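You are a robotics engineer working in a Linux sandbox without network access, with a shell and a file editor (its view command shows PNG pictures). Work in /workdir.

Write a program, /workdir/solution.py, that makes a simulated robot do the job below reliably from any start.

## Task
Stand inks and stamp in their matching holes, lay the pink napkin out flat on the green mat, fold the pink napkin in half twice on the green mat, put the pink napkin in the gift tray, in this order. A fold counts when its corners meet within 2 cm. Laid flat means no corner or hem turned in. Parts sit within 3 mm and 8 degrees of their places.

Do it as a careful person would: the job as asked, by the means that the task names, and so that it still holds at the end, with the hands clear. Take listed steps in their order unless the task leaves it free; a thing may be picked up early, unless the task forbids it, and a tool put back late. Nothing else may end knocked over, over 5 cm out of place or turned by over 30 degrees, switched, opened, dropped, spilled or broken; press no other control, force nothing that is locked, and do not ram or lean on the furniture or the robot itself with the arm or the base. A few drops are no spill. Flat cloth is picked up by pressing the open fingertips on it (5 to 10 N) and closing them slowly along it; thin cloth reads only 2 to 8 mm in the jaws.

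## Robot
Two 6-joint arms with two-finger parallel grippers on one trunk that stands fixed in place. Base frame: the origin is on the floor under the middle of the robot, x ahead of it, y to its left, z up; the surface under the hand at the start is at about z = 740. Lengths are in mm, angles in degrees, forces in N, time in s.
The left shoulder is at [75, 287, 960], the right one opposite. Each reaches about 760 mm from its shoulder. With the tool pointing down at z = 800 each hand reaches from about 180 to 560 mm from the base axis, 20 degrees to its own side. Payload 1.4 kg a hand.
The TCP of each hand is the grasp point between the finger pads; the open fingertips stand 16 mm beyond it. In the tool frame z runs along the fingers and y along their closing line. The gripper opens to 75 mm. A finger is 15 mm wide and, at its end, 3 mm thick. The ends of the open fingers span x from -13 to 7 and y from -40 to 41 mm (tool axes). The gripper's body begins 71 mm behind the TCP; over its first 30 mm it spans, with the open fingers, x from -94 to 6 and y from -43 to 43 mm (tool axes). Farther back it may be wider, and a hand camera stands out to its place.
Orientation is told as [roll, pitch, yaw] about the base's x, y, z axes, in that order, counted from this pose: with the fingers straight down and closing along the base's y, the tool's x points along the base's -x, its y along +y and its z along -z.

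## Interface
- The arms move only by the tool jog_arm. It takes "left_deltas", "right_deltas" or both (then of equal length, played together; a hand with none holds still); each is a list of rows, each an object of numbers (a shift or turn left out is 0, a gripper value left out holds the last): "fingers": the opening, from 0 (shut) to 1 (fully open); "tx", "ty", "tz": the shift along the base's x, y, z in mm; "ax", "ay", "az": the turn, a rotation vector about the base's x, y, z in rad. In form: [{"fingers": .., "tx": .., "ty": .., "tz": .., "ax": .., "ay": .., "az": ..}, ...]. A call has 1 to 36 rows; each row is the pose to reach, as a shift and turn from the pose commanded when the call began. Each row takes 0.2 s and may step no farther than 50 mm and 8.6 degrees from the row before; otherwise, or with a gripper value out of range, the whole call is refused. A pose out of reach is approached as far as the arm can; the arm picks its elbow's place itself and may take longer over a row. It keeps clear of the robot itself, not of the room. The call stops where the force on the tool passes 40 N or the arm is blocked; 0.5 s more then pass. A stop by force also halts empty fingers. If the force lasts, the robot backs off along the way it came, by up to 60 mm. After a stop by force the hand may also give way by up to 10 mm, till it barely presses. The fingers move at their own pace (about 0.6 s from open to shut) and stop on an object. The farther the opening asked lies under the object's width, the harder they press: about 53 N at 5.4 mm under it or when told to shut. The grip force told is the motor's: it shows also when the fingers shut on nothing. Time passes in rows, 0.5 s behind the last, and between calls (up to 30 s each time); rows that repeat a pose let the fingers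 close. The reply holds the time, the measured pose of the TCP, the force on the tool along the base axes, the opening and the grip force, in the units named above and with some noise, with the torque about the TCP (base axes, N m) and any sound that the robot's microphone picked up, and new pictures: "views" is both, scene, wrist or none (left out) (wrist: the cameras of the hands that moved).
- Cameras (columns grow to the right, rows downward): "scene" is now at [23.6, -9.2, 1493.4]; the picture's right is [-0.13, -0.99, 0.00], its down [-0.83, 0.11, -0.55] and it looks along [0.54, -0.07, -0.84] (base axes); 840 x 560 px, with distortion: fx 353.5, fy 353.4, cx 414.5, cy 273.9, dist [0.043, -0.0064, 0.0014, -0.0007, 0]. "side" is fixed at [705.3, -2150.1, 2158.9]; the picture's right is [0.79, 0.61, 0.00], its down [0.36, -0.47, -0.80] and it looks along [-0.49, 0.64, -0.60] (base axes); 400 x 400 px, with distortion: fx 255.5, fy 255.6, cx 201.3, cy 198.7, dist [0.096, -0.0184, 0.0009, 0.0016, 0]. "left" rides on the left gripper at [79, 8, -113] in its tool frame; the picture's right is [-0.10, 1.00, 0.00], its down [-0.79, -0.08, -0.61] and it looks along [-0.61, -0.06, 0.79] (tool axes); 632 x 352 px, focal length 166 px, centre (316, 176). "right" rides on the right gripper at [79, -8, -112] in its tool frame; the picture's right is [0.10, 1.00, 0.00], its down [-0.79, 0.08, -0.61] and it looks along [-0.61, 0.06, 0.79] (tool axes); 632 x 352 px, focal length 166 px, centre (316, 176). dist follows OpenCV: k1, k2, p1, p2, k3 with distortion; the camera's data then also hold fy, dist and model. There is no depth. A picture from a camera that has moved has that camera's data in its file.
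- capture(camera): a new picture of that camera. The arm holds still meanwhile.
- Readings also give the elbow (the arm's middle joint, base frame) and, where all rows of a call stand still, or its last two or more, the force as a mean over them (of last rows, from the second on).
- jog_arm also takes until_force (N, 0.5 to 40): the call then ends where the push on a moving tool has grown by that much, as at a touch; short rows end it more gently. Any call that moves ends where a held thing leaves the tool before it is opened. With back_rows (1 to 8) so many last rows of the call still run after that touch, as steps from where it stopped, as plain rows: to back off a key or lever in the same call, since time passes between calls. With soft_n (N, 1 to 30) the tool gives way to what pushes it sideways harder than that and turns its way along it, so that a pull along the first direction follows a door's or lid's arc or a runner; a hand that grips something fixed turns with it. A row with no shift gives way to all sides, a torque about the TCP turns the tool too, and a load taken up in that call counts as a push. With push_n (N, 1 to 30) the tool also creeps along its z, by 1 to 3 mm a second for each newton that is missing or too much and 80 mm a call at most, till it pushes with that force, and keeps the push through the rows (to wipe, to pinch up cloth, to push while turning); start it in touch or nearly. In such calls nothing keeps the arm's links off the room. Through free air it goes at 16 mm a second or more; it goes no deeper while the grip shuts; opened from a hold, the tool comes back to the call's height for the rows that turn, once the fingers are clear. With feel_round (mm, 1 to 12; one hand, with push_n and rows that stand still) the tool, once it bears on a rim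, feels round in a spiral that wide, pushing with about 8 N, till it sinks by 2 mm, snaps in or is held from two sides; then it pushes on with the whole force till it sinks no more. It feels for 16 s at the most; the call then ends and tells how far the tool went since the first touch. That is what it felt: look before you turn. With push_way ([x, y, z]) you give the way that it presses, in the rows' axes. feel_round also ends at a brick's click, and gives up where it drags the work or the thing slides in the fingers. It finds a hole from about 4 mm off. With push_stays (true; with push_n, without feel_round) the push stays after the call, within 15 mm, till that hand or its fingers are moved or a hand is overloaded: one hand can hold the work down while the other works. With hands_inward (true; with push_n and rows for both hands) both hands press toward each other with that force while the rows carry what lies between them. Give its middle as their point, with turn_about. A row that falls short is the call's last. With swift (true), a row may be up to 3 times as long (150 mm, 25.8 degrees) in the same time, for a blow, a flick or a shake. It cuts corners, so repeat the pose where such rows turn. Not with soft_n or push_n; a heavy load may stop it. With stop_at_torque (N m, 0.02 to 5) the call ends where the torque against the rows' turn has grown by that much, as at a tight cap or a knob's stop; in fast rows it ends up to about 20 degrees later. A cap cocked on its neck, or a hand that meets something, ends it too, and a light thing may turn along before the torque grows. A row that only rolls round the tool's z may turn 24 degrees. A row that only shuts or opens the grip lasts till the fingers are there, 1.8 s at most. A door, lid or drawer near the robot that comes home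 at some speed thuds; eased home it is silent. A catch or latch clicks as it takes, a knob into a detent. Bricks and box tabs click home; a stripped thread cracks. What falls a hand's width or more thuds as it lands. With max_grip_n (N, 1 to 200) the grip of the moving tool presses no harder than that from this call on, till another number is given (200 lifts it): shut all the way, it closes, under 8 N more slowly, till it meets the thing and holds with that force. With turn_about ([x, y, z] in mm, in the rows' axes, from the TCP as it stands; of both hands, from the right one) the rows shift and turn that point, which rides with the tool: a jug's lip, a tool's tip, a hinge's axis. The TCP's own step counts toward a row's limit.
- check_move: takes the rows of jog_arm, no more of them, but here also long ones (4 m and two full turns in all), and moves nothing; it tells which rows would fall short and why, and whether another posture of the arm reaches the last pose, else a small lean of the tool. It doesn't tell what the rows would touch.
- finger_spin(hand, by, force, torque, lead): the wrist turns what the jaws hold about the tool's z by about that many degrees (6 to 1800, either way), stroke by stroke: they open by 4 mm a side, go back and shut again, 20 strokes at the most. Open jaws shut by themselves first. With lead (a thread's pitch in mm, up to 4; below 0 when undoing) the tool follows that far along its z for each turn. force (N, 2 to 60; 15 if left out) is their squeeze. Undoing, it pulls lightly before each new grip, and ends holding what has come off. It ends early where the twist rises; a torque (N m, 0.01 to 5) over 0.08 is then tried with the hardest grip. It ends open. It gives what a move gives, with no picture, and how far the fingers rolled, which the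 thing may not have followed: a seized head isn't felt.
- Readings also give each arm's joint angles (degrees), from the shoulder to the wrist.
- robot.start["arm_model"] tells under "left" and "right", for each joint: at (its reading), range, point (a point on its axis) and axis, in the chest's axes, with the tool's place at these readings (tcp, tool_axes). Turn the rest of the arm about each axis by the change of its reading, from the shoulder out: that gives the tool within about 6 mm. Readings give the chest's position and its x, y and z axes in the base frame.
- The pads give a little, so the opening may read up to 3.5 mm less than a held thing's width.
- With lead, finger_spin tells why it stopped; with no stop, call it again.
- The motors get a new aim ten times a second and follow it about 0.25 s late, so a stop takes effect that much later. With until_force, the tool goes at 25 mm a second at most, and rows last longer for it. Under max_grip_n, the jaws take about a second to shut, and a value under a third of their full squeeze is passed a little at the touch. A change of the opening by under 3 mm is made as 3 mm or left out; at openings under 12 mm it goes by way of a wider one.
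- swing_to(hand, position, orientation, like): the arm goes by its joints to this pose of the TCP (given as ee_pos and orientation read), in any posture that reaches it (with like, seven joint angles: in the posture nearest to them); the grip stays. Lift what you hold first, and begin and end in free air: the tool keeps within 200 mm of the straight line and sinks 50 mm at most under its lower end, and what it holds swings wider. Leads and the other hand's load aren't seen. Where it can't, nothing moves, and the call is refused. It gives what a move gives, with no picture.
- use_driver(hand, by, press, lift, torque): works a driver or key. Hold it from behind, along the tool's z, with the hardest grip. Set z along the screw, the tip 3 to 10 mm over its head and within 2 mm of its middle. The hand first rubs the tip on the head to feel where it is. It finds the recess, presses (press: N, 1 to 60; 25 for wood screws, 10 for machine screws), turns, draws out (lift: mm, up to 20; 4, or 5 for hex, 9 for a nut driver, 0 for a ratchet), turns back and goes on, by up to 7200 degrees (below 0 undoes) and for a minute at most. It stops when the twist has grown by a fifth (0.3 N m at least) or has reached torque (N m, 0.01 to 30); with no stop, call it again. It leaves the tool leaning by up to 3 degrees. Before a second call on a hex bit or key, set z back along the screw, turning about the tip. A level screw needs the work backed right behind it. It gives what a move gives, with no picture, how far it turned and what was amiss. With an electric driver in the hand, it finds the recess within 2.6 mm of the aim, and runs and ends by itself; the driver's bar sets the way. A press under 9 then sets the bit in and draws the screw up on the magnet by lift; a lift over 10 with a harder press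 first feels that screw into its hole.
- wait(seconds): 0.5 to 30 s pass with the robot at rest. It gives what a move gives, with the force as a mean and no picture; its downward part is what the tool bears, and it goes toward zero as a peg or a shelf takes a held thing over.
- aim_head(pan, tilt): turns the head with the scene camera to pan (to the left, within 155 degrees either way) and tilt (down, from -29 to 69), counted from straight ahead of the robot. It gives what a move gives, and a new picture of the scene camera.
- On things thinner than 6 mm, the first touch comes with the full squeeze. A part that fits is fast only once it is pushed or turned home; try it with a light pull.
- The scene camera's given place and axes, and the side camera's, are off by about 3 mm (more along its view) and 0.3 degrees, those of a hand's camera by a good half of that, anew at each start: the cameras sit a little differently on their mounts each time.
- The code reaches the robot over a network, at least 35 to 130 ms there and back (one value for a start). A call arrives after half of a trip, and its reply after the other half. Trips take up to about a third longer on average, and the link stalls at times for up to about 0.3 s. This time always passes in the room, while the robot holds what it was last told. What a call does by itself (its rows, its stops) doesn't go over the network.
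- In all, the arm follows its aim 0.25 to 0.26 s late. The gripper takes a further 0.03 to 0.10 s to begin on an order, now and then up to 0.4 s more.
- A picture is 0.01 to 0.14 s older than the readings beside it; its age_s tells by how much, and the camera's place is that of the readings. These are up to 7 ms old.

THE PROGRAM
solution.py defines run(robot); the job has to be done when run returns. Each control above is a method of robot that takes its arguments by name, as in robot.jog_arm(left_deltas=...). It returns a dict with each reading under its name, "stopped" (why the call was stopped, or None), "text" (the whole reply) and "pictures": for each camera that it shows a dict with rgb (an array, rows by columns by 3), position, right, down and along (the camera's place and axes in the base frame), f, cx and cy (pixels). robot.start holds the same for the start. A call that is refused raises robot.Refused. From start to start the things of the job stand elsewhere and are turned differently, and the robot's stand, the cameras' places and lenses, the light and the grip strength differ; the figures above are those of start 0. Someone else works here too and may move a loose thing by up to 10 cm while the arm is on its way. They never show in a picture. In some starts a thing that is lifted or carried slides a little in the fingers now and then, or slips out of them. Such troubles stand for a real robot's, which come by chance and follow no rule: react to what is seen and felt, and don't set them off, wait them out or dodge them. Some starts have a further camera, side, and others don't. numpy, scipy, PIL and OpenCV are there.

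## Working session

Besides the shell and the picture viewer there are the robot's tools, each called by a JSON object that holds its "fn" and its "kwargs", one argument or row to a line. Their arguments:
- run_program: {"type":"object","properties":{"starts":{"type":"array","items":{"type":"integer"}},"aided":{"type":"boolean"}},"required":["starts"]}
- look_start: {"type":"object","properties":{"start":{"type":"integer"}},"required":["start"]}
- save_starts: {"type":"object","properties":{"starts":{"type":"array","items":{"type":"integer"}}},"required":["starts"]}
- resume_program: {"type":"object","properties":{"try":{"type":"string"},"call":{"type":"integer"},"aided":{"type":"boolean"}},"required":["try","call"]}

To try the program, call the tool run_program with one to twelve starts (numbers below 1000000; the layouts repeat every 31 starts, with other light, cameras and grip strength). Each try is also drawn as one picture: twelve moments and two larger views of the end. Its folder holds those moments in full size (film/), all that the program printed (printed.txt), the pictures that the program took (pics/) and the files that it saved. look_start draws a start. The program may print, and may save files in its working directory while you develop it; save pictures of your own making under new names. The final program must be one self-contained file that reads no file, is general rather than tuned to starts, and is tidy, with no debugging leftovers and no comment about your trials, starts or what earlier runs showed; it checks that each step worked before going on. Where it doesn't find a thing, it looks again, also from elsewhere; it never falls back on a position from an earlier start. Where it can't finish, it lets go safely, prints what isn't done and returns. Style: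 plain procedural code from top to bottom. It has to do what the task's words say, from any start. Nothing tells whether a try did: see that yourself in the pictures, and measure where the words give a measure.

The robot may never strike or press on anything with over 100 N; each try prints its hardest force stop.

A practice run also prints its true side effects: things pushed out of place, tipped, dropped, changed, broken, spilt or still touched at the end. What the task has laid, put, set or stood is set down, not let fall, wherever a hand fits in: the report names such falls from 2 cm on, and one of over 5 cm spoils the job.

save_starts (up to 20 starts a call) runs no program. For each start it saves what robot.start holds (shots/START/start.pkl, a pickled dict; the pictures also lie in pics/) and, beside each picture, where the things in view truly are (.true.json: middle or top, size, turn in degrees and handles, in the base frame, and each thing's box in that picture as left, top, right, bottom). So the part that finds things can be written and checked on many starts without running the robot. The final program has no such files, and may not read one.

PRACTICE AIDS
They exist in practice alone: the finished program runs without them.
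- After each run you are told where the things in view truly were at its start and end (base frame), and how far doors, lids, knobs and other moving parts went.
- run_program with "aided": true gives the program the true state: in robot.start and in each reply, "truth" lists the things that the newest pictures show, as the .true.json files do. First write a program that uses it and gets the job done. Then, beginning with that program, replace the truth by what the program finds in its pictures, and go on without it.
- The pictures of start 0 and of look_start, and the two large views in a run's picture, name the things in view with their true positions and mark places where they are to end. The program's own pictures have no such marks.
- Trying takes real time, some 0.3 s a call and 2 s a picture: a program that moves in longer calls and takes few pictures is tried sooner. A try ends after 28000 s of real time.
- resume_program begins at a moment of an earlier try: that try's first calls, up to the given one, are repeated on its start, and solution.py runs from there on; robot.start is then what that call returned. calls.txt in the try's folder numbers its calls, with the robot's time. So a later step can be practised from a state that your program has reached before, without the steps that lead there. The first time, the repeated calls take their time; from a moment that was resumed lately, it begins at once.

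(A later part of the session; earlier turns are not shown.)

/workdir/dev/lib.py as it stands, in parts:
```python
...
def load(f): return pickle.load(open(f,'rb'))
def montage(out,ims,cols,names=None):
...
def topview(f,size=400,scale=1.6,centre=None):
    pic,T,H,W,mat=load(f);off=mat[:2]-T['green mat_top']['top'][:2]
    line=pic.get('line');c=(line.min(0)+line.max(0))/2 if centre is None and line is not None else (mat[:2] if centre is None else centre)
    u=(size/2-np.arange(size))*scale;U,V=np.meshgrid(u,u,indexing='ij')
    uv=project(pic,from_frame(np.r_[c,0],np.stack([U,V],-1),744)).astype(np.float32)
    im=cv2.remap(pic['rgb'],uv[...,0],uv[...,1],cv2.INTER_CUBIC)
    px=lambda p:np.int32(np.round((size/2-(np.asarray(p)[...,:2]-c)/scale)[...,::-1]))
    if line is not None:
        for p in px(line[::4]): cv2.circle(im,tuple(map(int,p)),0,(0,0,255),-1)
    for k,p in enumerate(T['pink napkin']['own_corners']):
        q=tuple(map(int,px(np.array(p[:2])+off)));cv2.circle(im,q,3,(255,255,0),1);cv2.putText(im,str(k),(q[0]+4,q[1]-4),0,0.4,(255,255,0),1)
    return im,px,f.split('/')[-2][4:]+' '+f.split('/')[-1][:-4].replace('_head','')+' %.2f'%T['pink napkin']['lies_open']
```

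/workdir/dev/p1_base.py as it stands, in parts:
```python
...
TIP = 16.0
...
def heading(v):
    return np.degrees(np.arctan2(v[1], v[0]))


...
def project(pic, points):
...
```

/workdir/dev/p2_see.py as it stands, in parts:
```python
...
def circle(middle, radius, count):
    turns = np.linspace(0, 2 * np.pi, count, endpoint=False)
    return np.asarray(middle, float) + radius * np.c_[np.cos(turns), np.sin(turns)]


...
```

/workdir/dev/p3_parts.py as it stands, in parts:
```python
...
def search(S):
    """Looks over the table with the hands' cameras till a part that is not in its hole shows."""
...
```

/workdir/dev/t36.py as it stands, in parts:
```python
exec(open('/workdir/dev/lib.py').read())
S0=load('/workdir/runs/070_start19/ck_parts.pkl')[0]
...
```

View /tmp/a.png

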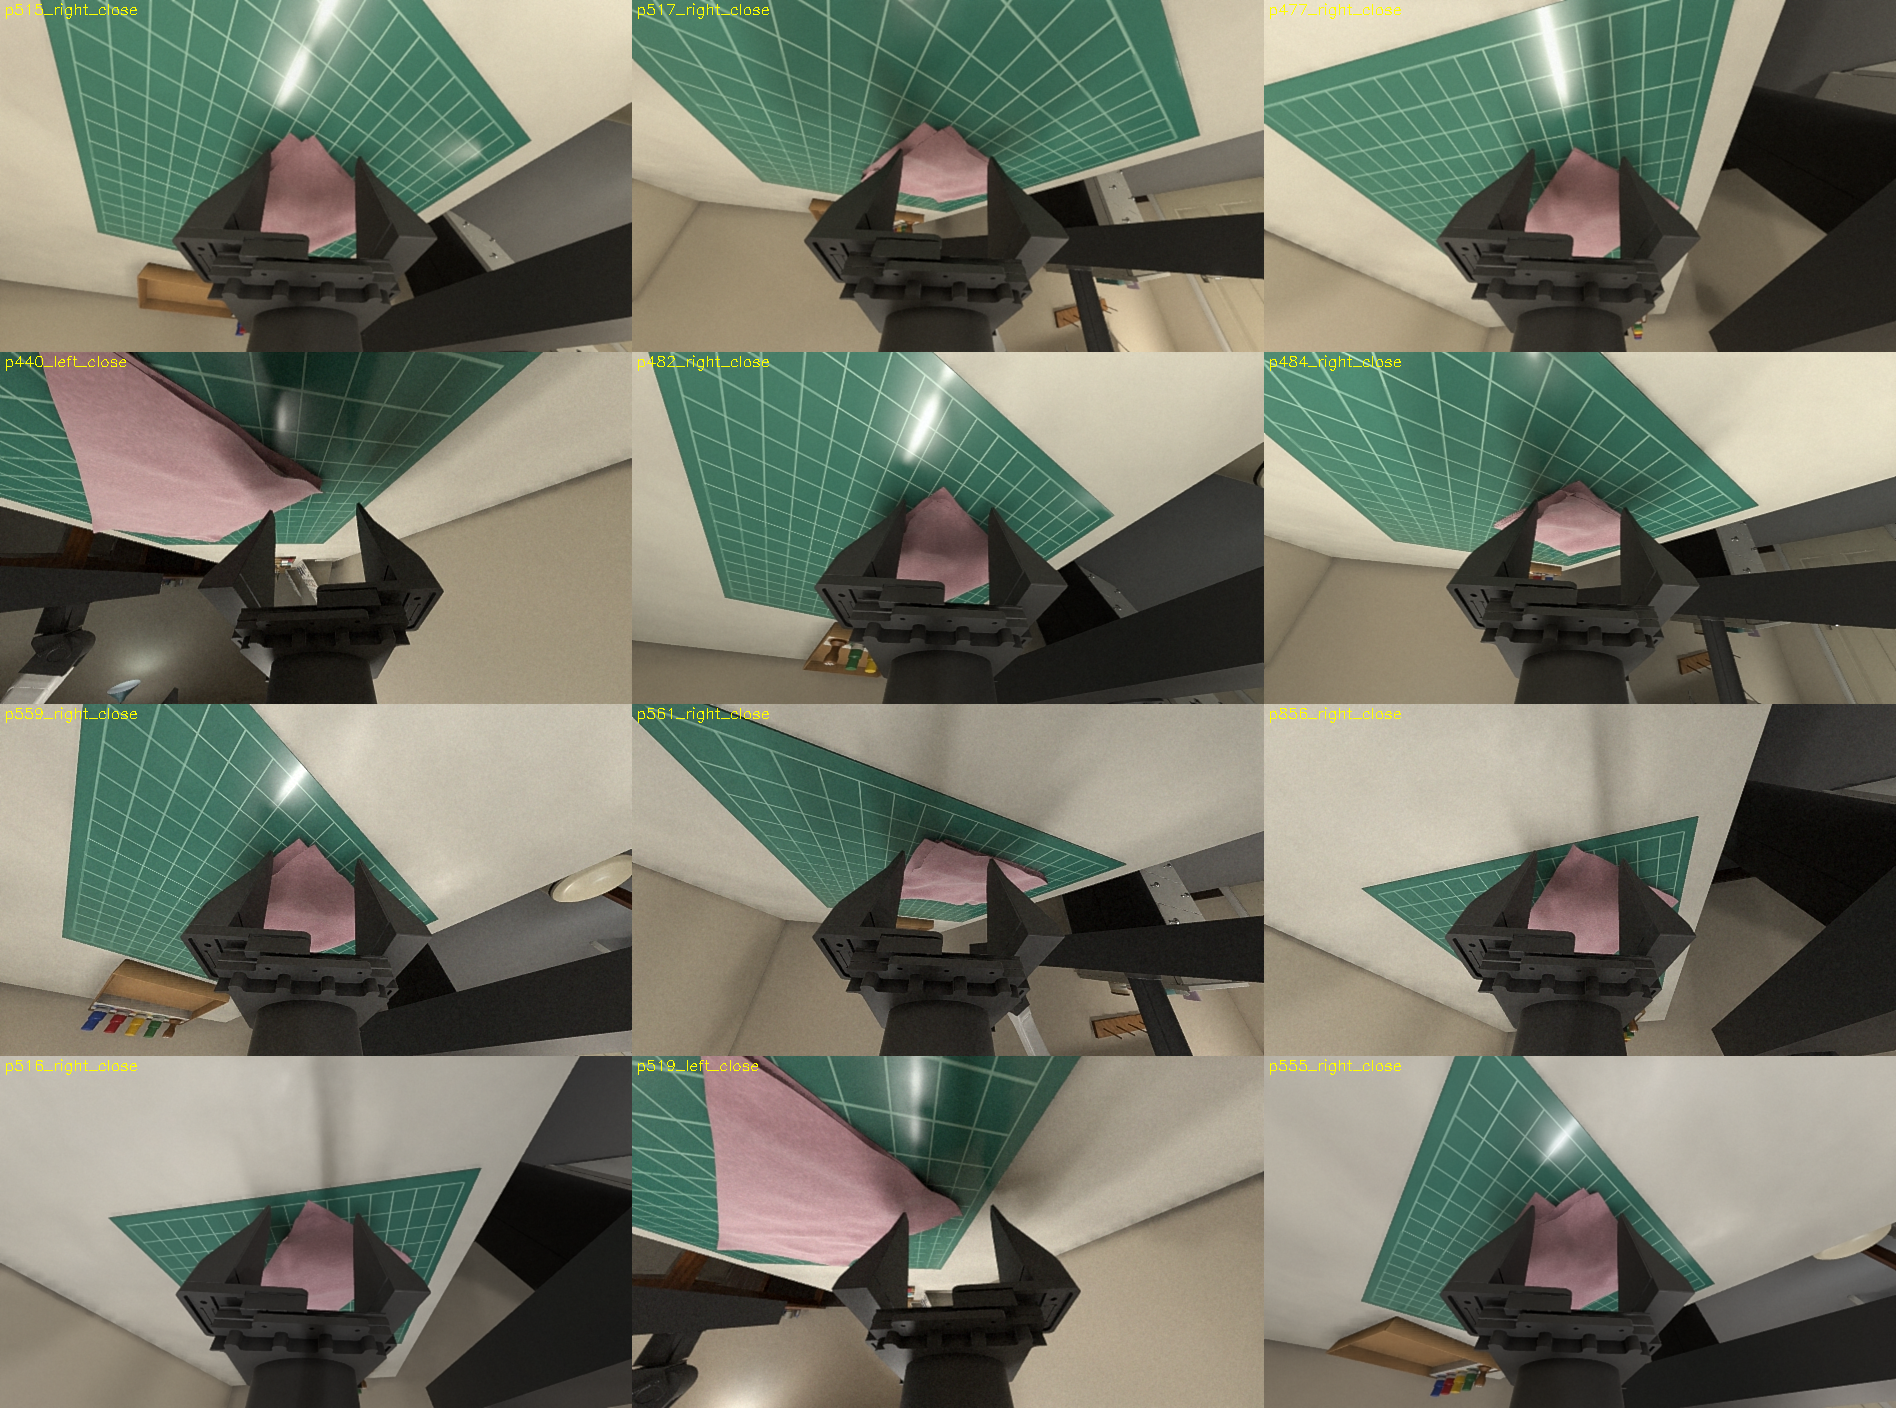

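```bash
cd /workdir; cat > dev/t37.py <<'EOF'
exec(open('/workdir/dev/lib.py').read())
ims=[];names=[]
for f in sys.argv[2:]:
    pic,T,H,W,mat=load(f);off=np.r_[mat[:2]-T['green mat_top']['top'][:2],0]
    C=np.array(T['pink napkin']['own_corners'])+off;px=project(pic,C)
    tip=H[pic['side']][0];k=np.linalg.norm(C-tip,axis=1).argmin();c=px[np.linalg.norm(C-C[k],axis=1)<90].mean(0)
    x0,y0=int(c[0])-45,int(c[1])-35
    im=cv2.resize(pic['rgb'][max(y0,0):y0+80,max(x0,0):x0+90],None,fx=4,fy=4,interpolation=cv2.INTER_CUBIC)
    for j,p in enumerate(px):
        q=tuple(int(v) for v in (p-[x0,y0]+.5)*4);cv2.circle(im,q,2,(255,255,0),-1);cv2.putText(im,str(j),(q[0]+4,q[1]-4),0,0.4,(255,255,0),1)
    ims.append(im);names.append(f.split('/')[-2][4:]+' '+f.split('/')[-1][:4]+str((C[:,2]-742).astype(int)))
montage(sys.argv[1],ims,5,names)
EOF
R=runs/082_start; python3 dev/t37.py /tmp/a.png $(ls ${R}{0,3,13,15,17,5}/p*_close.pkl | head -25)
```

```text
(no output)
```

View /tmp/a.png

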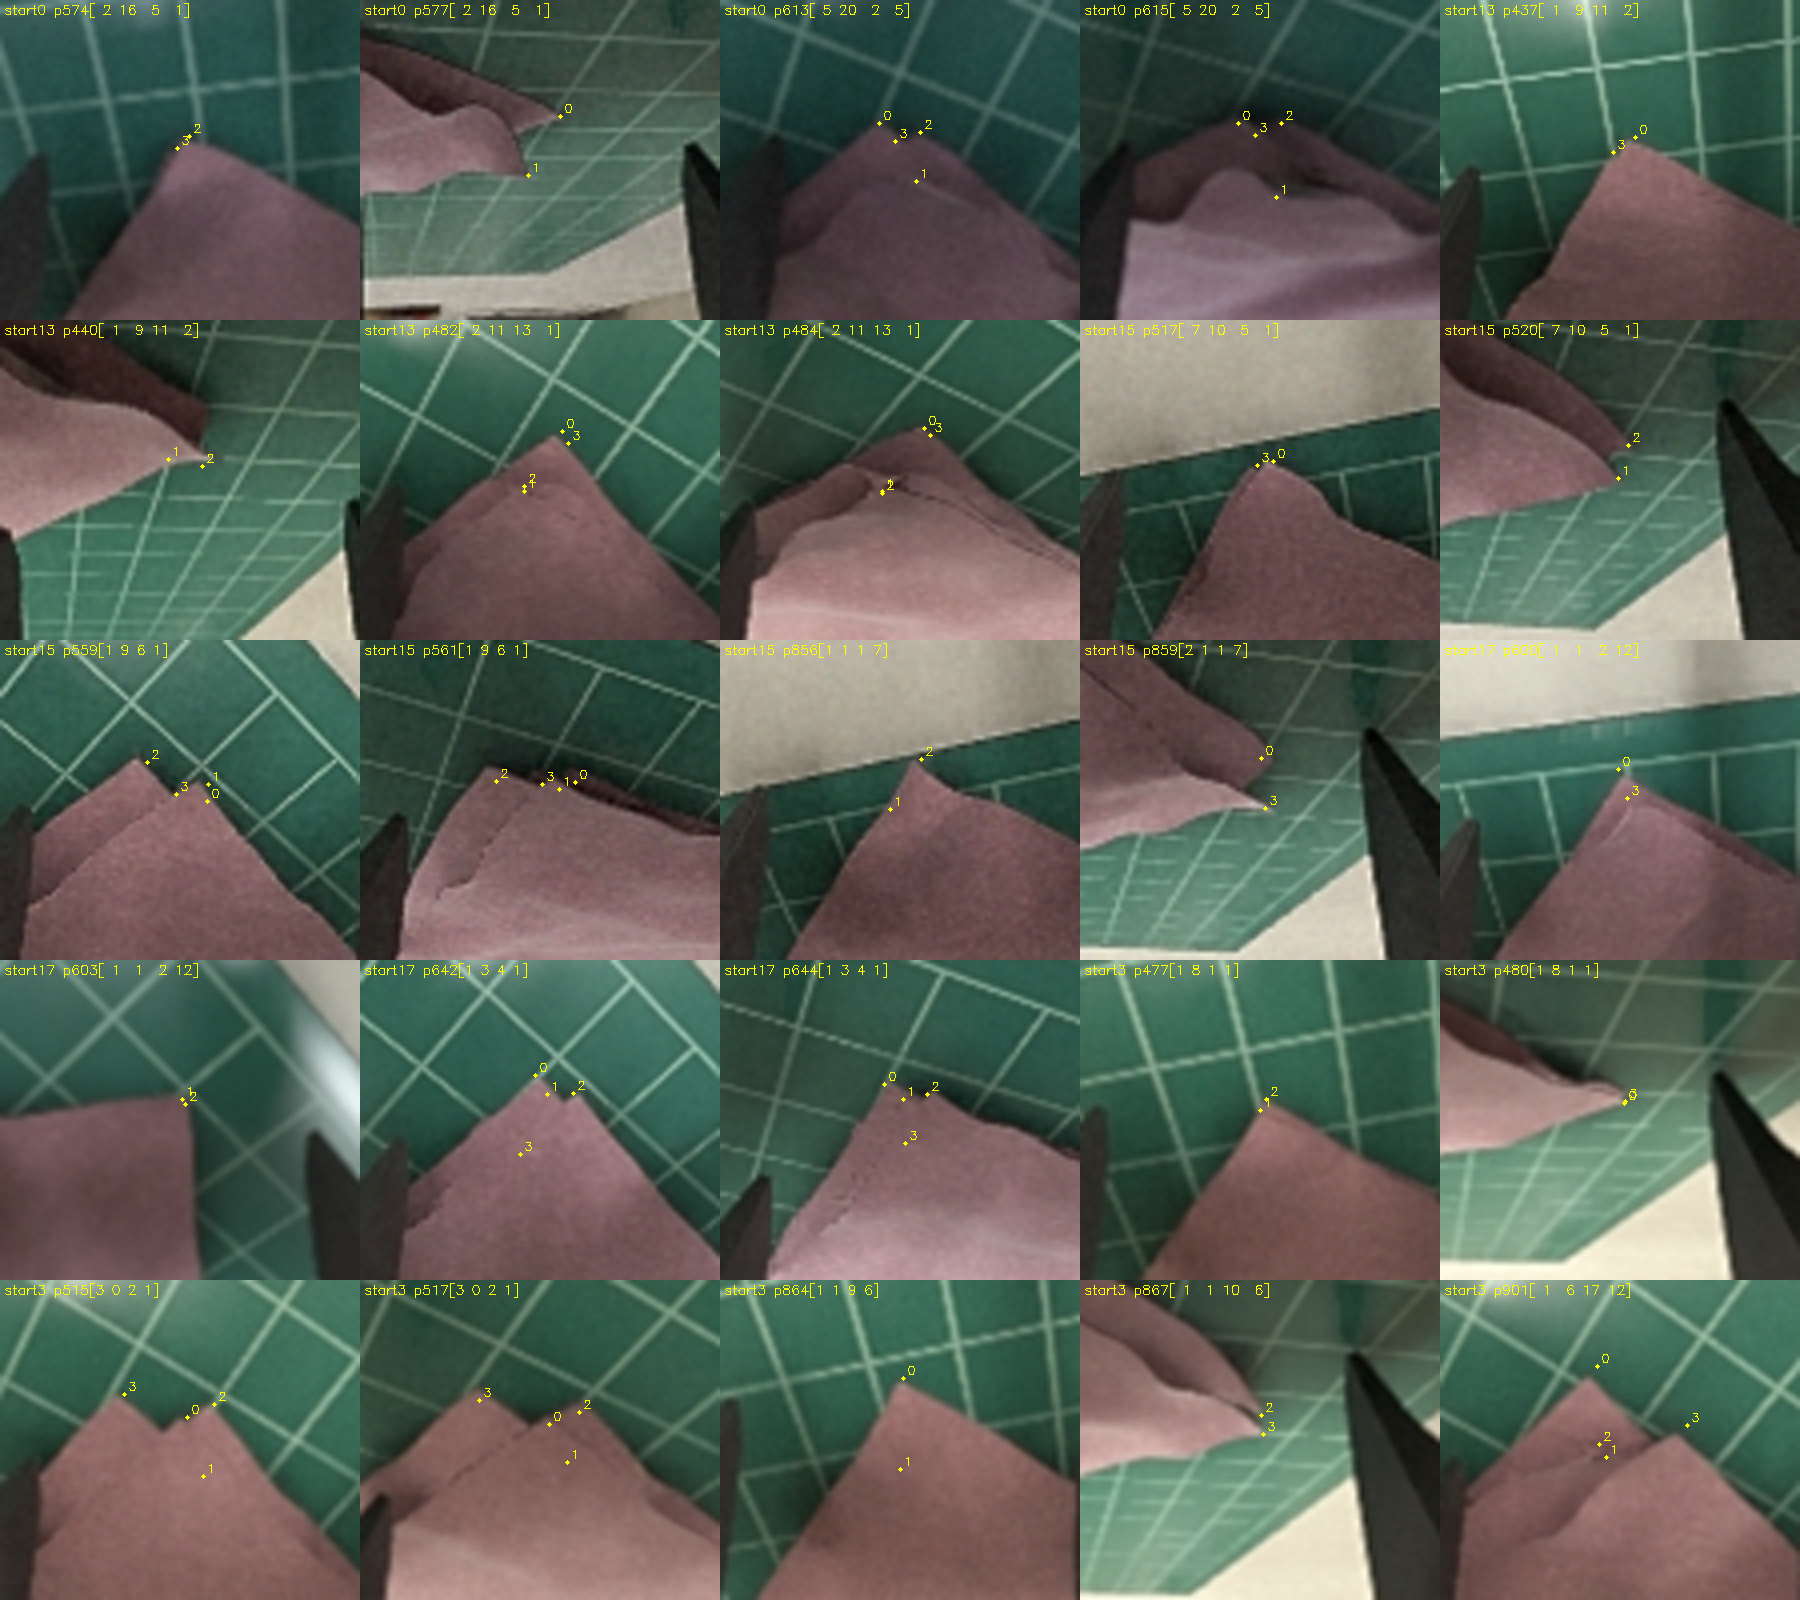

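```bash
cd /workdir; cat > dev/t38.py <<'EOF'
exec(open('/workdir/dev/lib.py').read())
ims=[];names=[]
for f in sys.argv[2:]:
    pic,T,H,W,mat=load(f);off=np.r_[mat[:2]-T['green mat_top']['top'][:2],0]
    C=np.array(T['pink napkin']['own_corners'])+off;px=project(pic,C)
    tp={s:H[s][0]+TIP*H[s][1][:,2] for s in H}
    c=project(pic,(C.mean(0)+(tp['left']+tp['right'])/2)/2)
    x0,y0=int(c[0])-110,int(c[1])-90
    im=cv2.resize(pic['rgb'][max(y0,0):y0+180,max(x0,0):x0+220],None,fx=2,fy=2,interpolation=cv2.INTER_CUBIC)
    for j,p in enumerate(px):
        q=tuple(int(v) for v in (p-[x0,y0]+.5)*2);cv2.circle(im,q,2,(255,255,0),-1);cv2.putText(im,str(j),(q[0]+4,q[1]-4),0,0.4,(255,255,0),1)
    ims.append(im);names.append(f.split('/')[-2][4:]+' '+f.split('/')[-1][:4]+str((C[:,2]-742).astype(int)))
    print(names[-1],tp,np.linalg.norm(tp['left']-tp['right']).round(),heading(tp['left']-tp['right']).round(1)-90,[ [round(np.linalg.norm(c-tp[s])) for c in C if np.linalg.norm(c-tp[s])<200] for s in tp])
montage(sys.argv[1],ims,4,names)
EOF
R=runs/082_start; python3 dev/t38.py /tmp/a.png ${R}1/p455_head_hang.pkl ${R}1/p736_head_hang.pkl ${R}1/p802_head_hang.pkl ${R}1/p874_head_hang.pkl ${R}3/p467_head_hang.pkl ${R}3/p674_head_hang.pkl ${R}6/p570_head_hang.pkl ${R}6/p637_head_hang.pkl ${R}17/p590_head_hang.pkl ${R}13/p425_head_hang.pkl ${R}15/p506_head_hang.pkl ${R}5/p905_head_hang.pkl
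```

```text
start1 p455[19 19 36 19] {'left': array([660.6,  24.8, 893.1]), 'right': array([ 481.7, -187.6,  902.4])} 278.0 -40.1 [[134, 118], [142, 143]]
start1 p736[51 31 22 27] {'left': array([663.2,  24.8, 908.7]), 'right': array([ 479.8, -187.8,  904.6])} 281.0 -40.8 [[118, 136], [142, 136]]
start1 p802[72 53 18 22] {'left': array([667.5,  17.4, 931.1]), 'right': array([ 481.1, -187.7,  904.7])} 278.0 -42.3 [[123, 139], [145, 141]]
start1 p874[15 61 20 20] {'left': array([659.2,  24.1, 896.1]), 'right': array([ 480.5, -187.3,  904.2])} 277.0 -40.2 [[140, 119], [142, 143]]
start3 p467[15 23 20  8] {'left': array([662.6,   5.2, 894.7]), 'right': array([ 468.6, -196.2,  905.9])} 280.0 -43.9 [[138, 145], [144, 145]]
start3 p674[17 32 53 32] {'left': array([668.5,  -1.8, 916.9]), 'right': array([ 464.6, -195.8,  903.1])} 282.0 -46.4 [[126, 148], [145, 130]]
start6 p570[25 14 16 15] {'left': array([658.7,   5.5, 891.5]), 'right': array([ 464.7, -195.2,  901.5])} 279.0 -44.0 [[130, 136], [145, 145]]
start6 p637[36 18 21 23] {'left': array([659.4,   0.9, 894.7]), 'right': array([ 462. , -194.9,  904.7])} 278.0 -45.2 [[130, 136], [144, 140]]
start17 p590[20  7  7 27] {'left': array([574.4,  31.9, 893. ]), 'right': array([ 398.5, -182.9,  903.9])} 278.0 -39.3 [[145, 144], [143, 138]]
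start13 p425[15 20 21 22] {'left': array([651.7,  24.9, 897.5]), 'right': array([ 475.2, -189.1,  902.9])} 277.0 -39.5 [[136, 135], [147, 141]]
start15 p506[19 32 18 17] {'left': array([665.4,  -6.2, 903. ]), 'right': array([ 466.5, -197.7,  902. ])} 276.0 -46.1 [[133, 144], [142, 144]]
start5 p905[35 34 41 24] {'left': array([600.1,  51.9, 896.2]), 'right': array([ 422.5, -158.8,  899.8])} 276.0 -40.1 [[122, 116], [127, 134]]
```

View /tmp/a.png

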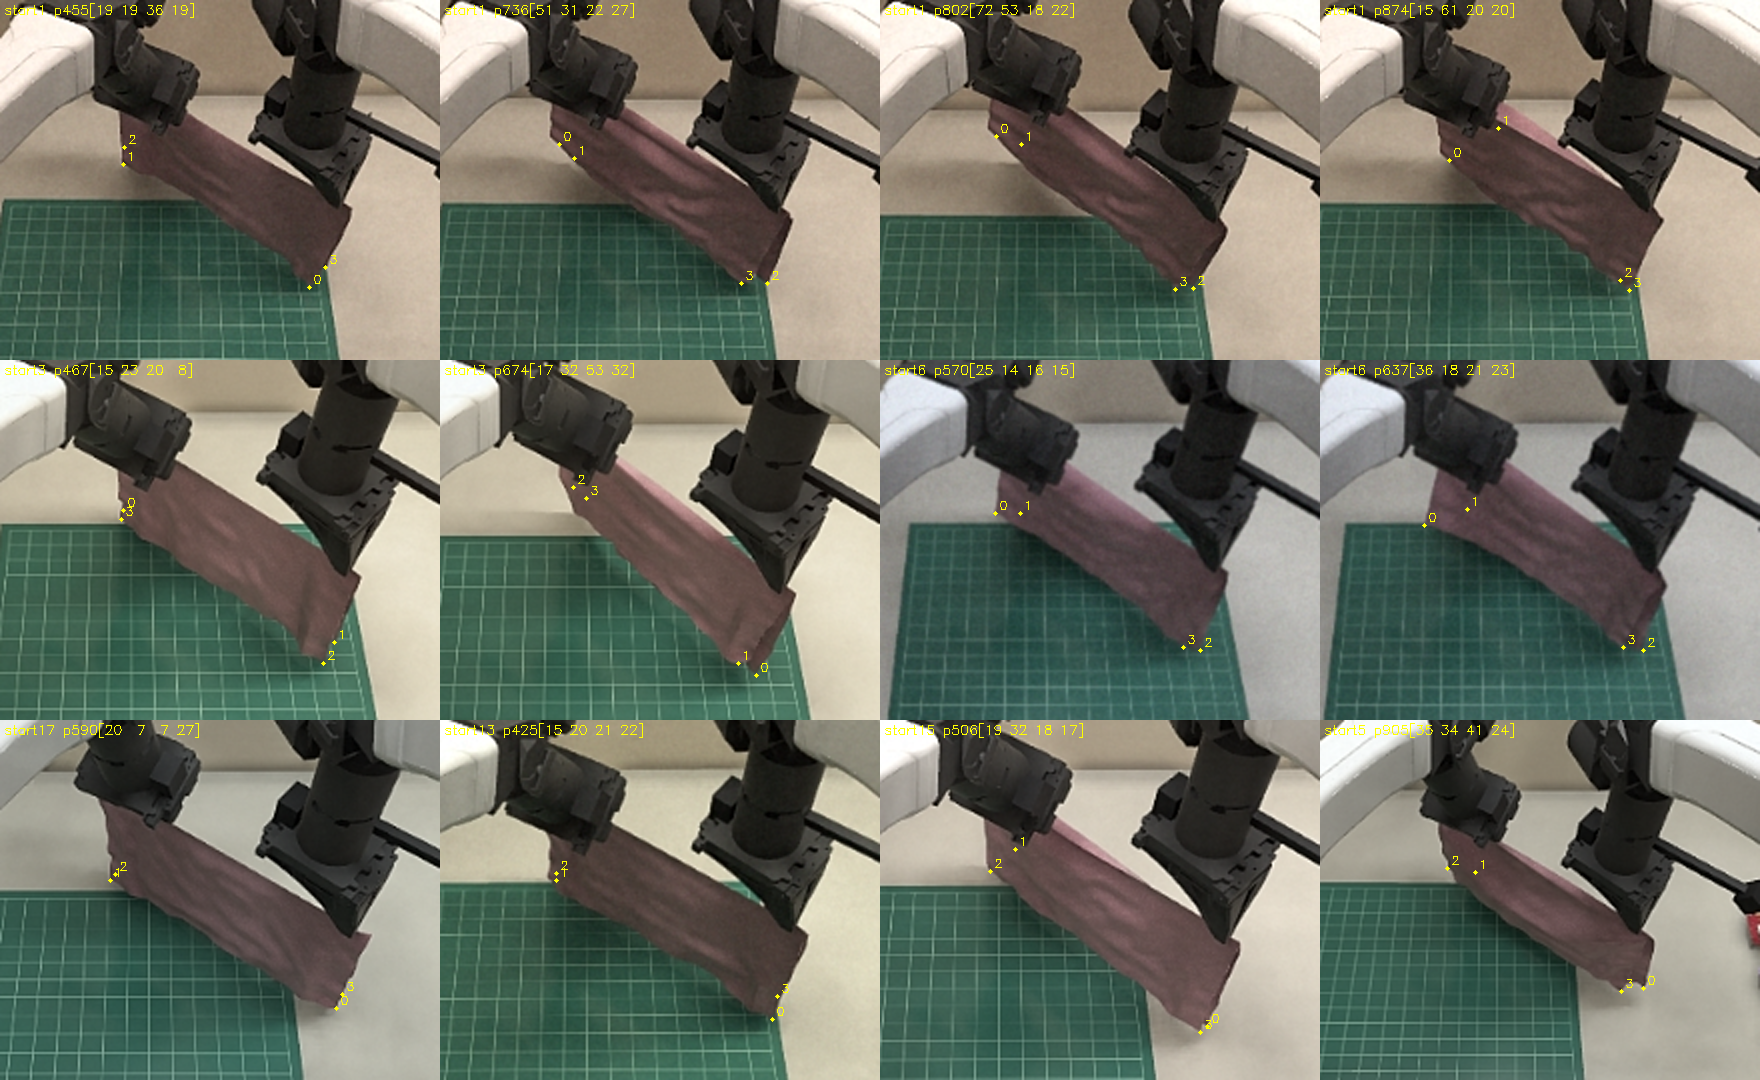

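```bash
cd /workdir; cat > dev/t39.py <<'EOF'
import sys,re,glob,ast
import numpy as np
run=sys.argv[1]
for d in sorted(glob.glob('/workdir/runs/%s_start*'%run),key=lambda s:int(s.split('start')[1])):
    print('==',d);z=None;held=''
    for l in open(d+'/printed.txt'):
        m=re.match(r'\[(\d+) (\d+)s r(\d+)\] (.*)',l)
        if not m: continue
        c,t,r,x=m.groups()
        k=re.search(r'open [\d.]+ top \S+ (\[\[.*\]\])',x)
        if k: C=np.array(ast.literal_eval(k.group(1)))
        if x.startswith('edge'): held=x[x.rfind('] [')+2:] if '] [' in x else ''
        if x.startswith('RESULT'):
            a,ro=re.search(r'area (\S+) rough (\S+)',x).groups()
            if float(a)>0.85:
                dep=[int(float(v)) for v in re.search(r'depth \[(.*)\]',x).group(1).split()]
                near=''.join(str(k) for k in np.argsort(C[:,0])[:2])
                print('  ',c,x.split()[1].ljust(7),a,ro.ljust(5),'depth',dep,'z',(C[:,2]-742).tolist(),'near',near,held)
            held=''
        if x.startswith('JUDGE'): print('      ',x[:45])
EOF
python3 dev/t39.py 082 | cut -c1-130
```

```text
== /workdir/runs/082_start0
   475 hang    0.886 37.7  depth [-3, -3, 7, -4] z [0, 10, 7, 1] near 01 [(1, 35), (0, 36)]
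   497 spread  0.881 37.3  depth [-3, 29, -2, -2] z [19, 1, 2, 1] near 30 [(0, 39), (3, 35)]
   519 spread  0.994 10.0  depth [-2, 3, -2, -3] z [5, 12, 2, 1] near 30 [(0, 31), (3, 36)]
   531 pull    1.001 8.0   depth [-3, 4, -3, -5] z [5, 12, 2, 5] near 30 
   543 pull    1.017 6.1   depth [-3, 4, -3, -5] z [4, 12, 2, 9] near 03 
       JUDGE fold1 [ 16   7 312 311 318 305] rect [1
       JUDGE fold2 [18  6 18  5 10 15] rect [159 162
       JUDGE tray [19  6 21  4  9 18] rect [158 165]
       JUDGE home [20  7 22  4  9 17] rect [161 167]
   772 open    0.878 38.2  depth [-3, 32, -3, 1] z [-1, 1, 3, 9] near 21 
   807 spread  0.940 25.2  depth [-4, 19, -4, 0] z [1, 1, 8, 7] near 21 [(2, 34), (1, 17)]
   818 pull    0.968 19.4  depth [-4, 18, -6, 1] z [1, 1, 7, 8] near 21 
   836 spread  0.909 28.3  depth [-4, 24, -6, 4] z [1, 1, 1, 11] near 12 [(3, 31), (0, 35)]
   852 stroke  0.882 36.8  depth [-4, 34, -6, 3] z [1, 1, 1, 11] near 21 
   870 spread  0.943 24.4  depth [-2, 28, -6, 4] z [4, 1, 10, 11] near 21 [(3, 30), (0, 33)]
   882 pull    0.968 22.8  depth [-4, 21, -6, 6] z [2, 1, 10, 15] near 21 
   898 stroke  0.933 20.9  depth [-4, 31, -6, 5] z [3, 1, 10, 14] near 21 
== /workdir/runs/082_start1
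   416 hang    0.981 7.0   depth [-2, -2, -4, -3] z [4, 1, 1, 1] near 10 [(1, 27), (0, 35)]
   428 pull    0.999 4.9   depth [-2, -2, -4, -3] z [3, 1, 1, 1] near 10 
       JUDGE fold1 [310 315   3   7 310 315] rect [1
   495 hang    0.991 6.3   depth [-3, -3, -4, -4] z [2, 1, 1, 1] near 10 [(1, 30), (0, 28)]
       JUDGE fold1 [313 314   7  15 320 306] rect [1
       JUDGE fold2 [26 33  1 52 25 31] rect [155 179
   661 hang    0.878 38.0  depth [17, -3, -3, 2] z [1, 1, 1, 12] near 01 [(1, 19), (0, 10)]
   689 spread  0.976 8.0   depth [-2, 2, -5, 1] z [1, 1, 1, 9] near 30 [(1, 37), (2, 36)]
   701 pull    1.002 8.0   depth [-1, 2, -5, 1] z [2, 1, 1, 9] near 30 
   713 pull    1.000 7.3   depth [-2, 1, -5, 1] z [1, 1, 1, 9] near 03 
       JUDGE fold1 [ 40  24 308 309 333 284] rect [1
   770 hang    0.983 6.7   depth [-2, 1, -2, -3] z [1, 1, 4, 4] near 30 [(1, 26), (3, 12)]
   782 pull    1.013 4.6   depth [-2, -1, -4, -3] z [2, 1, 3, 5] near 30 
       JUDGE fold1 [ 40  20 307 311 331 287] rect [1
   841 hang    0.976 9.2   depth [-3, -2, -6, -4] z [1, 1, 1, 4] near 03 [(1, 25), (3, 17)]
   853 pull    1.007 5.5   depth [-2, -3, -5, -3] z [2, 1, 1, 5] near 03 
       JUDGE fold1 [ 28   9 276 310 302 284] rect [1
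       JUDGE fold2 [25 21 23 17 13 16] rect [152 173
== /workdir/runs/082_start3
   428 hang    0.988 7.8   depth [-3, 2, -3, -2] z [1, 13, 1, 1] near 23 [(3, 34), (2, 34)]
   438 pull    1.010 4.0   depth [-3, -2, -3, -2] z [1, 5, 1, 1] near 23 
       JUDGE fold1 [315 316   7   1 315 316] rect [1
       JUDGE fold2 [18 21 21 15  7 29] rect [160 165
   604 spread  0.974 11.4  depth [-2, 3, 6, -2] z [2, 10, 1, 2] near 12 [(2, 19), (1, 22)]
   615 pull    0.974 11.6  depth [-3, 4, 6, -2] z [2, 10, 1, 2] near 12 
   633 spread  0.985 8.1   depth [-4, 3, -1, -1] z [2, 11, 1, 3] near 21 [(3, 32), (0, 33)]
   644 pull    1.011 6.4   depth [-3, 3, -2, -2] z [2, 9, 1, 3] near 21 
       JUDGE fold1 [ 29  34 298 309 324 284] rect [1
   715 hang    1.001 8.0   depth [-2, 4, -1, -4] z [4, 10, 1, 1] near 21 [(3, 31), (1, 5)]
   727 pull    1.016 7.0   depth [-2, 4, -1, -5] z [5, 8, 1, 1] near 21 
       JUDGE fold1 [ 32  31 297 311 326 282] rect [1
   810 hang    0.995 8.8   depth [-3, 4, -2, -3] z [4, 10, 1, 1] near 21 [(2, 31), (1, 21)]
   821 pull    1.016 8.6   depth [-4, 5, -1, -3] z [4, 10, 1, 1] near 21 
   833 pull    1.012 7.9   depth [-3, 5, -2, -3] z [4, 8, 1, 1] near 21 
       JUDGE fold1 [ 27  21 301 316 326 292] rect [1
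       JUDGE fold2 [21 20 14 24 19 22] rect [157 167
== /workdir/runs/082_start5
   411 hang    0.984 10.9  depth [-4, 7, -4, -5] z [2, 1, 1, 1] near 01 [(1, 12), (0, 36)]
   423 pull    0.991 5.7   depth [-4, -3, -4, -5] z [2, 1, 1, 1] near 10 
       JUDGE fold1 [304 312  22   3 309 307] rect [1
       JUDGE fold2 [28 25 21 12 37 21] rect [159 170
   571 hang    0.960 12.6  depth [-2, 7, -3, 8] z [5, 1, 1, 1] near 23 [(1, 31), (2, 35)]
   583 pull    0.981 10.5  depth [-2, 13, -3, -4] z [5, 3, 1, 1] near 32 
   595 pull    0.997 8.1   depth [-2, 7, -4, -3] z [5, 1, 1, 1] near 32 
       JUDGE fold1 [300 312  21   7 319 293] rect [1
       JUDGE fold2 [22 12 27  4 14 20] rect [159 163
   835 spread  0.956 13.7  depth [-2, 13, -3, -6] z [1, 8, 6, 16] near 32 [(2, 37), (3, 36)]
   847 pull    0.975 11.1  depth [-2, 13, -4, -5] z [1, 8, 5, 14] near 23 
   872 spread  0.957 13.3  depth [-2, 13, -3, -4] z [1, 9, 2, 3] near 23 [(2, 33), (3, 35)]
   884 pull    0.990 7.2   depth [-3, 13, -4, -4] z [1, 8, 2, 2] near 23 
       JUDGE fold1 [299 313  42  27 336 275] rect [1
== /workdir/runs/082_start6
   468 hang    0.972 11.5  depth [-2, -3, -4, -3] z [1, 3, 14, 1] near 03 [(0, 35), (3, 34)]
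   480 pull    0.992 9.6   depth [-2, -3, -2, -4] z [1, 4, 13, 1] near 03 
   492 pull    0.998 9.4   depth [-3, -3, -3, -3] z [1, 4, 13, 1] near 03 
   504 pull    0.999 9.9   depth [-3, -3, -2, -3] z [1, 4, 13, 1] near 03 
   531 spread  0.952 14.9  depth [-3, -2, -2, -4] z [1, 5, 6, 1] near 30 [(1, 34), (2, 35)]
   543 pull    1.000 5.9   depth [-2, -2, -2, -3] z [1, 5, 6, 1] near 03 
       JUDGE fold1 [ 29  19 311 314 333 292] rect [1
   613 hang    0.987 6.1   depth [-3, 0, -3, -6] z [1, 8, 9, 1] near 03 [(1, 31), (3, 21)]
       JUDGE fold1 [ 79  31 312 313 342 282] rect [1
       JUDGE fold2 [ 70  14  57 103 116  44] rect [1
== /workdir/runs/082_start7
   415 hang    0.930 26.6  depth [-3, 15, 0, -3] z [1, 1, 16, 1] near 10 [(1, 11), (0, 36)]
   456 spread  0.984 13.3  depth [-3, 8, -3, 8] z [1, 0, 11, 1] near 12 [(3, 33), (0, 36)]
   468 pull    1.001 10.9  depth [-4, 8, -2, 9] z [1, 1, 11, 1] near 21 
   474 pull    1.001 10.7  depth [-4, 8, -2, 9] z [1, 1, 11, 1] near 21 
   486 pull    1.000 11.6  depth [-4, 8, -3, 8] z [1, 1, 11, 1] near 21 
   510 spread  0.992 15.2  depth [-4, 7, -1, -1] z [1, 5, 6, 1] near 21 [(2, 32), (1, 18)]
   522 pull    0.994 13.2  depth [-5, 7, -2, 2] z [1, 5, 6, 1] near 21 
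   537 stroke  0.915 26.5  depth [-4, 4, -3, 2] z [1, 4, 5, 1] near 12 
   564 spread  0.900 31.3  depth [-1, 11, -2, 11] z [1, 3, 5, 1] near 21 [(2, 34), (1, 21)]
   605 spread  0.913 27.3  depth [14, 1, -2, 6] z [1, 1, 4, -1] near 21 [(3, 14), (0, 34)]
   633 flip    0.860 43.8  depth [-8, 42, -4, 0] z [14, 6, 7, 10] near 30 [(2, 33), (1, 25)]
   649 stroke  0.875 39.0  depth [-8, 7, 0, -1] z [16, 10, 6, 10] near 30 
   672 spread  0.949 17.6  depth [-6, 7, 3, 0] z [14, 13, 13, 10] near 03 [(2, 35), (1, 20)]
   683 pull    0.990 12.2  depth [-3, 8, 3, 4] z [8, 14, 14, 15] near 03 
   699 stroke  0.898 31.8  depth [-8, 6, 3, 3] z [20, 13, 13, 14] near 03 
   723 spread  0.975 10.9  depth [-6, 8, -2, 1] z [12, 11, 3, 14] near 30 [(2, 29), (1, 24)]
   735 pull    1.010 8.7   depth [-5, 10, -2, 2] z [8, 12, 4, 13] near 03 
   747 pull    1.008 8.2   depth [-5, 10, -2, 2] z [8, 13, 5, 13] near 03 
       JUDGE fold1 [ 38  18 299 311 330 281] rect [1
       JUDGE fold2 [46 19 29 15 33 33] rect [166 171
   919 hang    0.936 20.0  depth [-3, 9, -2, 6] z [1, 1, 1, 1] near 21 [(2, 28), (1, 23)]
   931 pull    0.958 23.6  depth [-4, 8, -3, 9] z [1, 1, 1, 1] near 21 
   953 spread  0.982 11.3  depth [-3, 7, -2, 9] z [2, 1, 1, 1] near 21 [(3, 16), (0, 33)]
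   965 pull    0.999 11.1  depth [-2, 6, -2, 9] z [2, 1, 1, 1] near 21 
== /workdir/runs/082_start10
   408 hang    0.907 29.0  depth [-2, 38, 14, 10] z [1, 1, 19, 9] near 03 [(0, 36), (3, 15)]
   446 spread  0.919 25.4  depth [-3, 9, 13, 4] z [2, 1, 20, 14] near 30 [(0, 34), (3, 19)]
   457 pull    0.919 25.2  depth [-2, -4, 11, 5] z [2, 1, 8, 16] near 03 
   495 spread  0.895 32.7  depth [-3, 8, 8, 8] z [2, 1, 8, 18] near 03 [(1, 34), (2, 14)]
   507 stroke  0.892 33.7  depth [-3, 9, 8, 7] z [1, 1, 8, 18] near 03 
   559 spread  0.940 29.3  depth [-1, -1, -3, -1] z [13, 1, 7, 18] near 03 [(0, 35), (3, 14)]
   577 stroke  0.921 24.8  depth [-2, 3, -2, -3] z [5, 1, 8, 6] near 30 
   610 spread  0.958 13.2  depth [-3, 0, 0, -3] z [5, 1, 8, 7] near 30 [(1, 26), (2, 33)]
   622 pull    0.994 11.1  depth [-2, 0, -1, -4] z [14, 1, 8, 8] near 30 
   696 hang    0.999 6.6   depth [-2, -1, -3, -1] z [1, 8, 1, 7] near 12 [(1, 29), (2, 35)]
   708 pull    1.002 8.3   depth [-2, -1, -3, -3] z [1, 9, 1, 3] near 21 
   719 pull    1.012 5.5   depth [-3, 0, -2, -1] z [1, 9, 1, 8] near 21 
       JUDGE fold1 [ 15   7 300 306 309 297] rect [1
       JUDGE fold2 [70 61 22 21 48 83] rect [179 199
   948 spread  0.946 16.9  depth [5, -1, 2, -2] z [9, 1, 10, -1] near 10 [(2, 41), (3, 30)]
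== /workdir/runs/082_start11
   411 hang    0.975 10.3  depth [-1, 9, -3, -1] z [18, 1, 1, 0] near 30 [(0, 36), (3, 32)]
   423 pull    0.993 11.6  depth [-2, 9, -3, -3] z [17, 1, 1, 1] near 03 
   467 spread  0.983 7.8   depth [2, -4, -2, -2] z [15, 1, 1, -1] near 32 [(3, 36), (2, 34)]
   479 pull    1.000 5.8   depth [3, -4, -2, -2] z [14, 1, 1, 1] near 32 
       JUDGE fold1 [298 313  24  11 319 293] rect [1
       JUDGE fold2 [37 46 41 14 59 31] rect [175 186
   636 spread  0.980 12.4  depth [2, 2, -2, 14] z [19, 1, 1, 1] near 01 [(1, 18), (0, 23)]
   648 pull    0.987 11.8  depth [3, -4, -3, 12] z [19, 1, 1, 1] near 01 
   693 spread  0.952 14.8  depth [3, -3, -4, 9] z [19, 1, 1, 1] near 10 [(2, 34), (3, 17)]
   705 pull    0.984 9.6   depth [0, -1, -5, 9] z [19, 1, 1, 1] near 01 
   717 pull    0.990 7.7   depth [-1, -1, -4, 9] z [17, 1, 1, 1] near 01 
       JUDGE fold1 [297 306  17   1 306 297] rect [1
       JUDGE fold2 [30 36 22 24 15 45] rect [163 176
== /workdir/runs/082_start13
   387 spread  0.992 8.7   depth [-3, 6, -3, -3] z [1, 1, 1, 1] near 10 [(1, 18), (0, 35)]
   399 pull    1.006 6.9   depth [-3, 1, -2, -3] z [1, 1, 1, 1] near 01 
       JUDGE fold1 [307 307   8   6 313 301] rect [1
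       JUDGE fold2 [16 16  3  3 16 16] rect [160 162
       JUDGE tray [18 19  2  3 19 17] rect [159 163]
       JUDGE tray [22 23  3  1 23 22] rect [158 168]
       JUDGE home [21 24  2  2 23 22] rect [162 170]
   790 spread  0.902 30.5  depth [-2, 2, 15, -3] z [1, 1, 1, 1] near 03 [(0, 13), (3, 35)]
   818 spread  0.879 37.8  depth [-2, 3, 13, -4] z [1, 2, 1, 2] near 03 [(1, 26), (2, 4)]
   859 hang    0.877 38.4  depth [-2, 3, 9, -3] z [0, 1, 1, 1] near 03 [(0, 33), (3, 35)]
   875 stroke  0.864 42.5  depth [-2, 2, 9, -3] z [1, 1, 1, 1] near 03 
   900 spread  0.881 37.1  depth [-2, 2, 9, -4] z [1, 1, 1, 1] near 03 [(0, 36), (3, 36)]
== /workdir/runs/082_start15
   458 hang    0.961 12.1  depth [-4, -1, -2, -3] z [1, 3, -1, 1] near 23 [(2, 29), (3, 35)]
   470 pull    0.979 8.2   depth [-2, 0, -2, -3] z [5, 5, 1, 1] near 23 
   482 pull    0.989 6.0   depth [-2, -1, -2, -3] z [4, 2, 1, 1] near 23 
       JUDGE fold1 [314 316  10   8 321 309] rect [1
       JUDGE fold2 [11 13 15  8 19 12] rect [162 170
       JUDGE tray [12 13 16  8 20 14] rect [161 171]
       JUDGE tray [12 13 16  8 19 14] rect [161 171]
       JUDGE tray [12 16 13  7 21 12] rect [163 171]
       JUDGE home [13 17 12  7 22 12] rect [159 170]
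   811 hang    0.944 17.4  depth [-2, -4, -4, -2] z [1, 9, 1, 2] near 10 [(0, 35), (1, 38)]
   823 pull    0.975 7.7   depth [-1, -5, -4, -3] z [1, 10, 1, 2] near 01 
       JUDGE fold1 [304 311  16  19 320 295] rect [1
== /workdir/runs/082_start16
   481 hang    0.909 36.3  depth [22, 9, -3, -3] z [1, 1, 1, 0] near 30 [(0, 15), (3, 34)]
   509 spread  0.993 10.3  depth [-1, 11, -3, -2] z [7, 1, -1, -1] near 32 [(3, 38), (2, 34)]
   521 pull    0.991 9.9   depth [-1, 11, -4, -4] z [7, 1, 1, 1] near 23 
   533 pull    1.013 10.5  depth [0, 11, -3, -3] z [8, 1, 4, 1] near 23 
   545 pull    1.007 8.9   depth [-1, 12, -4, -4] z [8, 1, 3, 1] near 23 
       JUDGE fold1 [299 313  30  16 328 283] rect [1
       JUDGE fold2 [28 28 42 16 24 15] rect [168 168
   724 hang    0.993 13.6  depth [-2, 5, 2, 20] z [1, 14, 13, 1] near 01 [(0, 32), (1, 13)]
   736 pull    1.002 13.5  depth [-2, 4, 3, 20] z [1, 13, 14, 1] near 01 
   767 spread  0.980 14.0  depth [-2, 2, 4, 20] z [0, 14, 14, 1] near 01 [(0, 32), (1, 34)]
   779 pull    0.998 14.2  depth [-2, 2, 5, 21] z [1, 14, 14, 1] near 01 
   811 spread  0.976 14.5  depth [-3, 7, 5, 21] z [1, 9, 15, 1] near 01 [(0, 31), (1, 36)]
   823 pull    1.001 12.7  depth [-3, 7, 5, 20] z [1, 9, 14, 1] near 01 
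   839 stroke  0.943 17.6  depth [-3, -2, 5, 19] z [1, 16, 14, 1] near 01 
   864 spread  0.981 12.5  depth [-3, -2, 3, 20] z [1, 16, 14, 1] near 01 [(0, 34), (1, 31)]
== /workdir/runs/082_start17
   406 open    0.892 33.6  depth [17, -2, -3, -2] z [4, 1, 1, 1] near 32 
   559 spread  0.982 8.2   depth [-4, -3, -3, 1] z [4, 1, 1, 11] near 01 [(1, 33), (0, 36)]
   570 pull    1.001 4.8   depth [-3, -3, -3, 0] z [3, 1, 1, 11] near 01 
       JUDGE fold1 [314 312   1  11 313 313] rect [1
       JUDGE fold2 [ 5 23  6 22 10 19] rect [155 162
   801 hang    0.950 15.7  depth [-6, -2, -5, 10] z [10, 1, 1, 1] near 01 [(0, 41), (1, 33)]
   815 pull    0.973 9.3   depth [-4, -2, -4, 11] z [8, 1, 1, 1] near 10 
```

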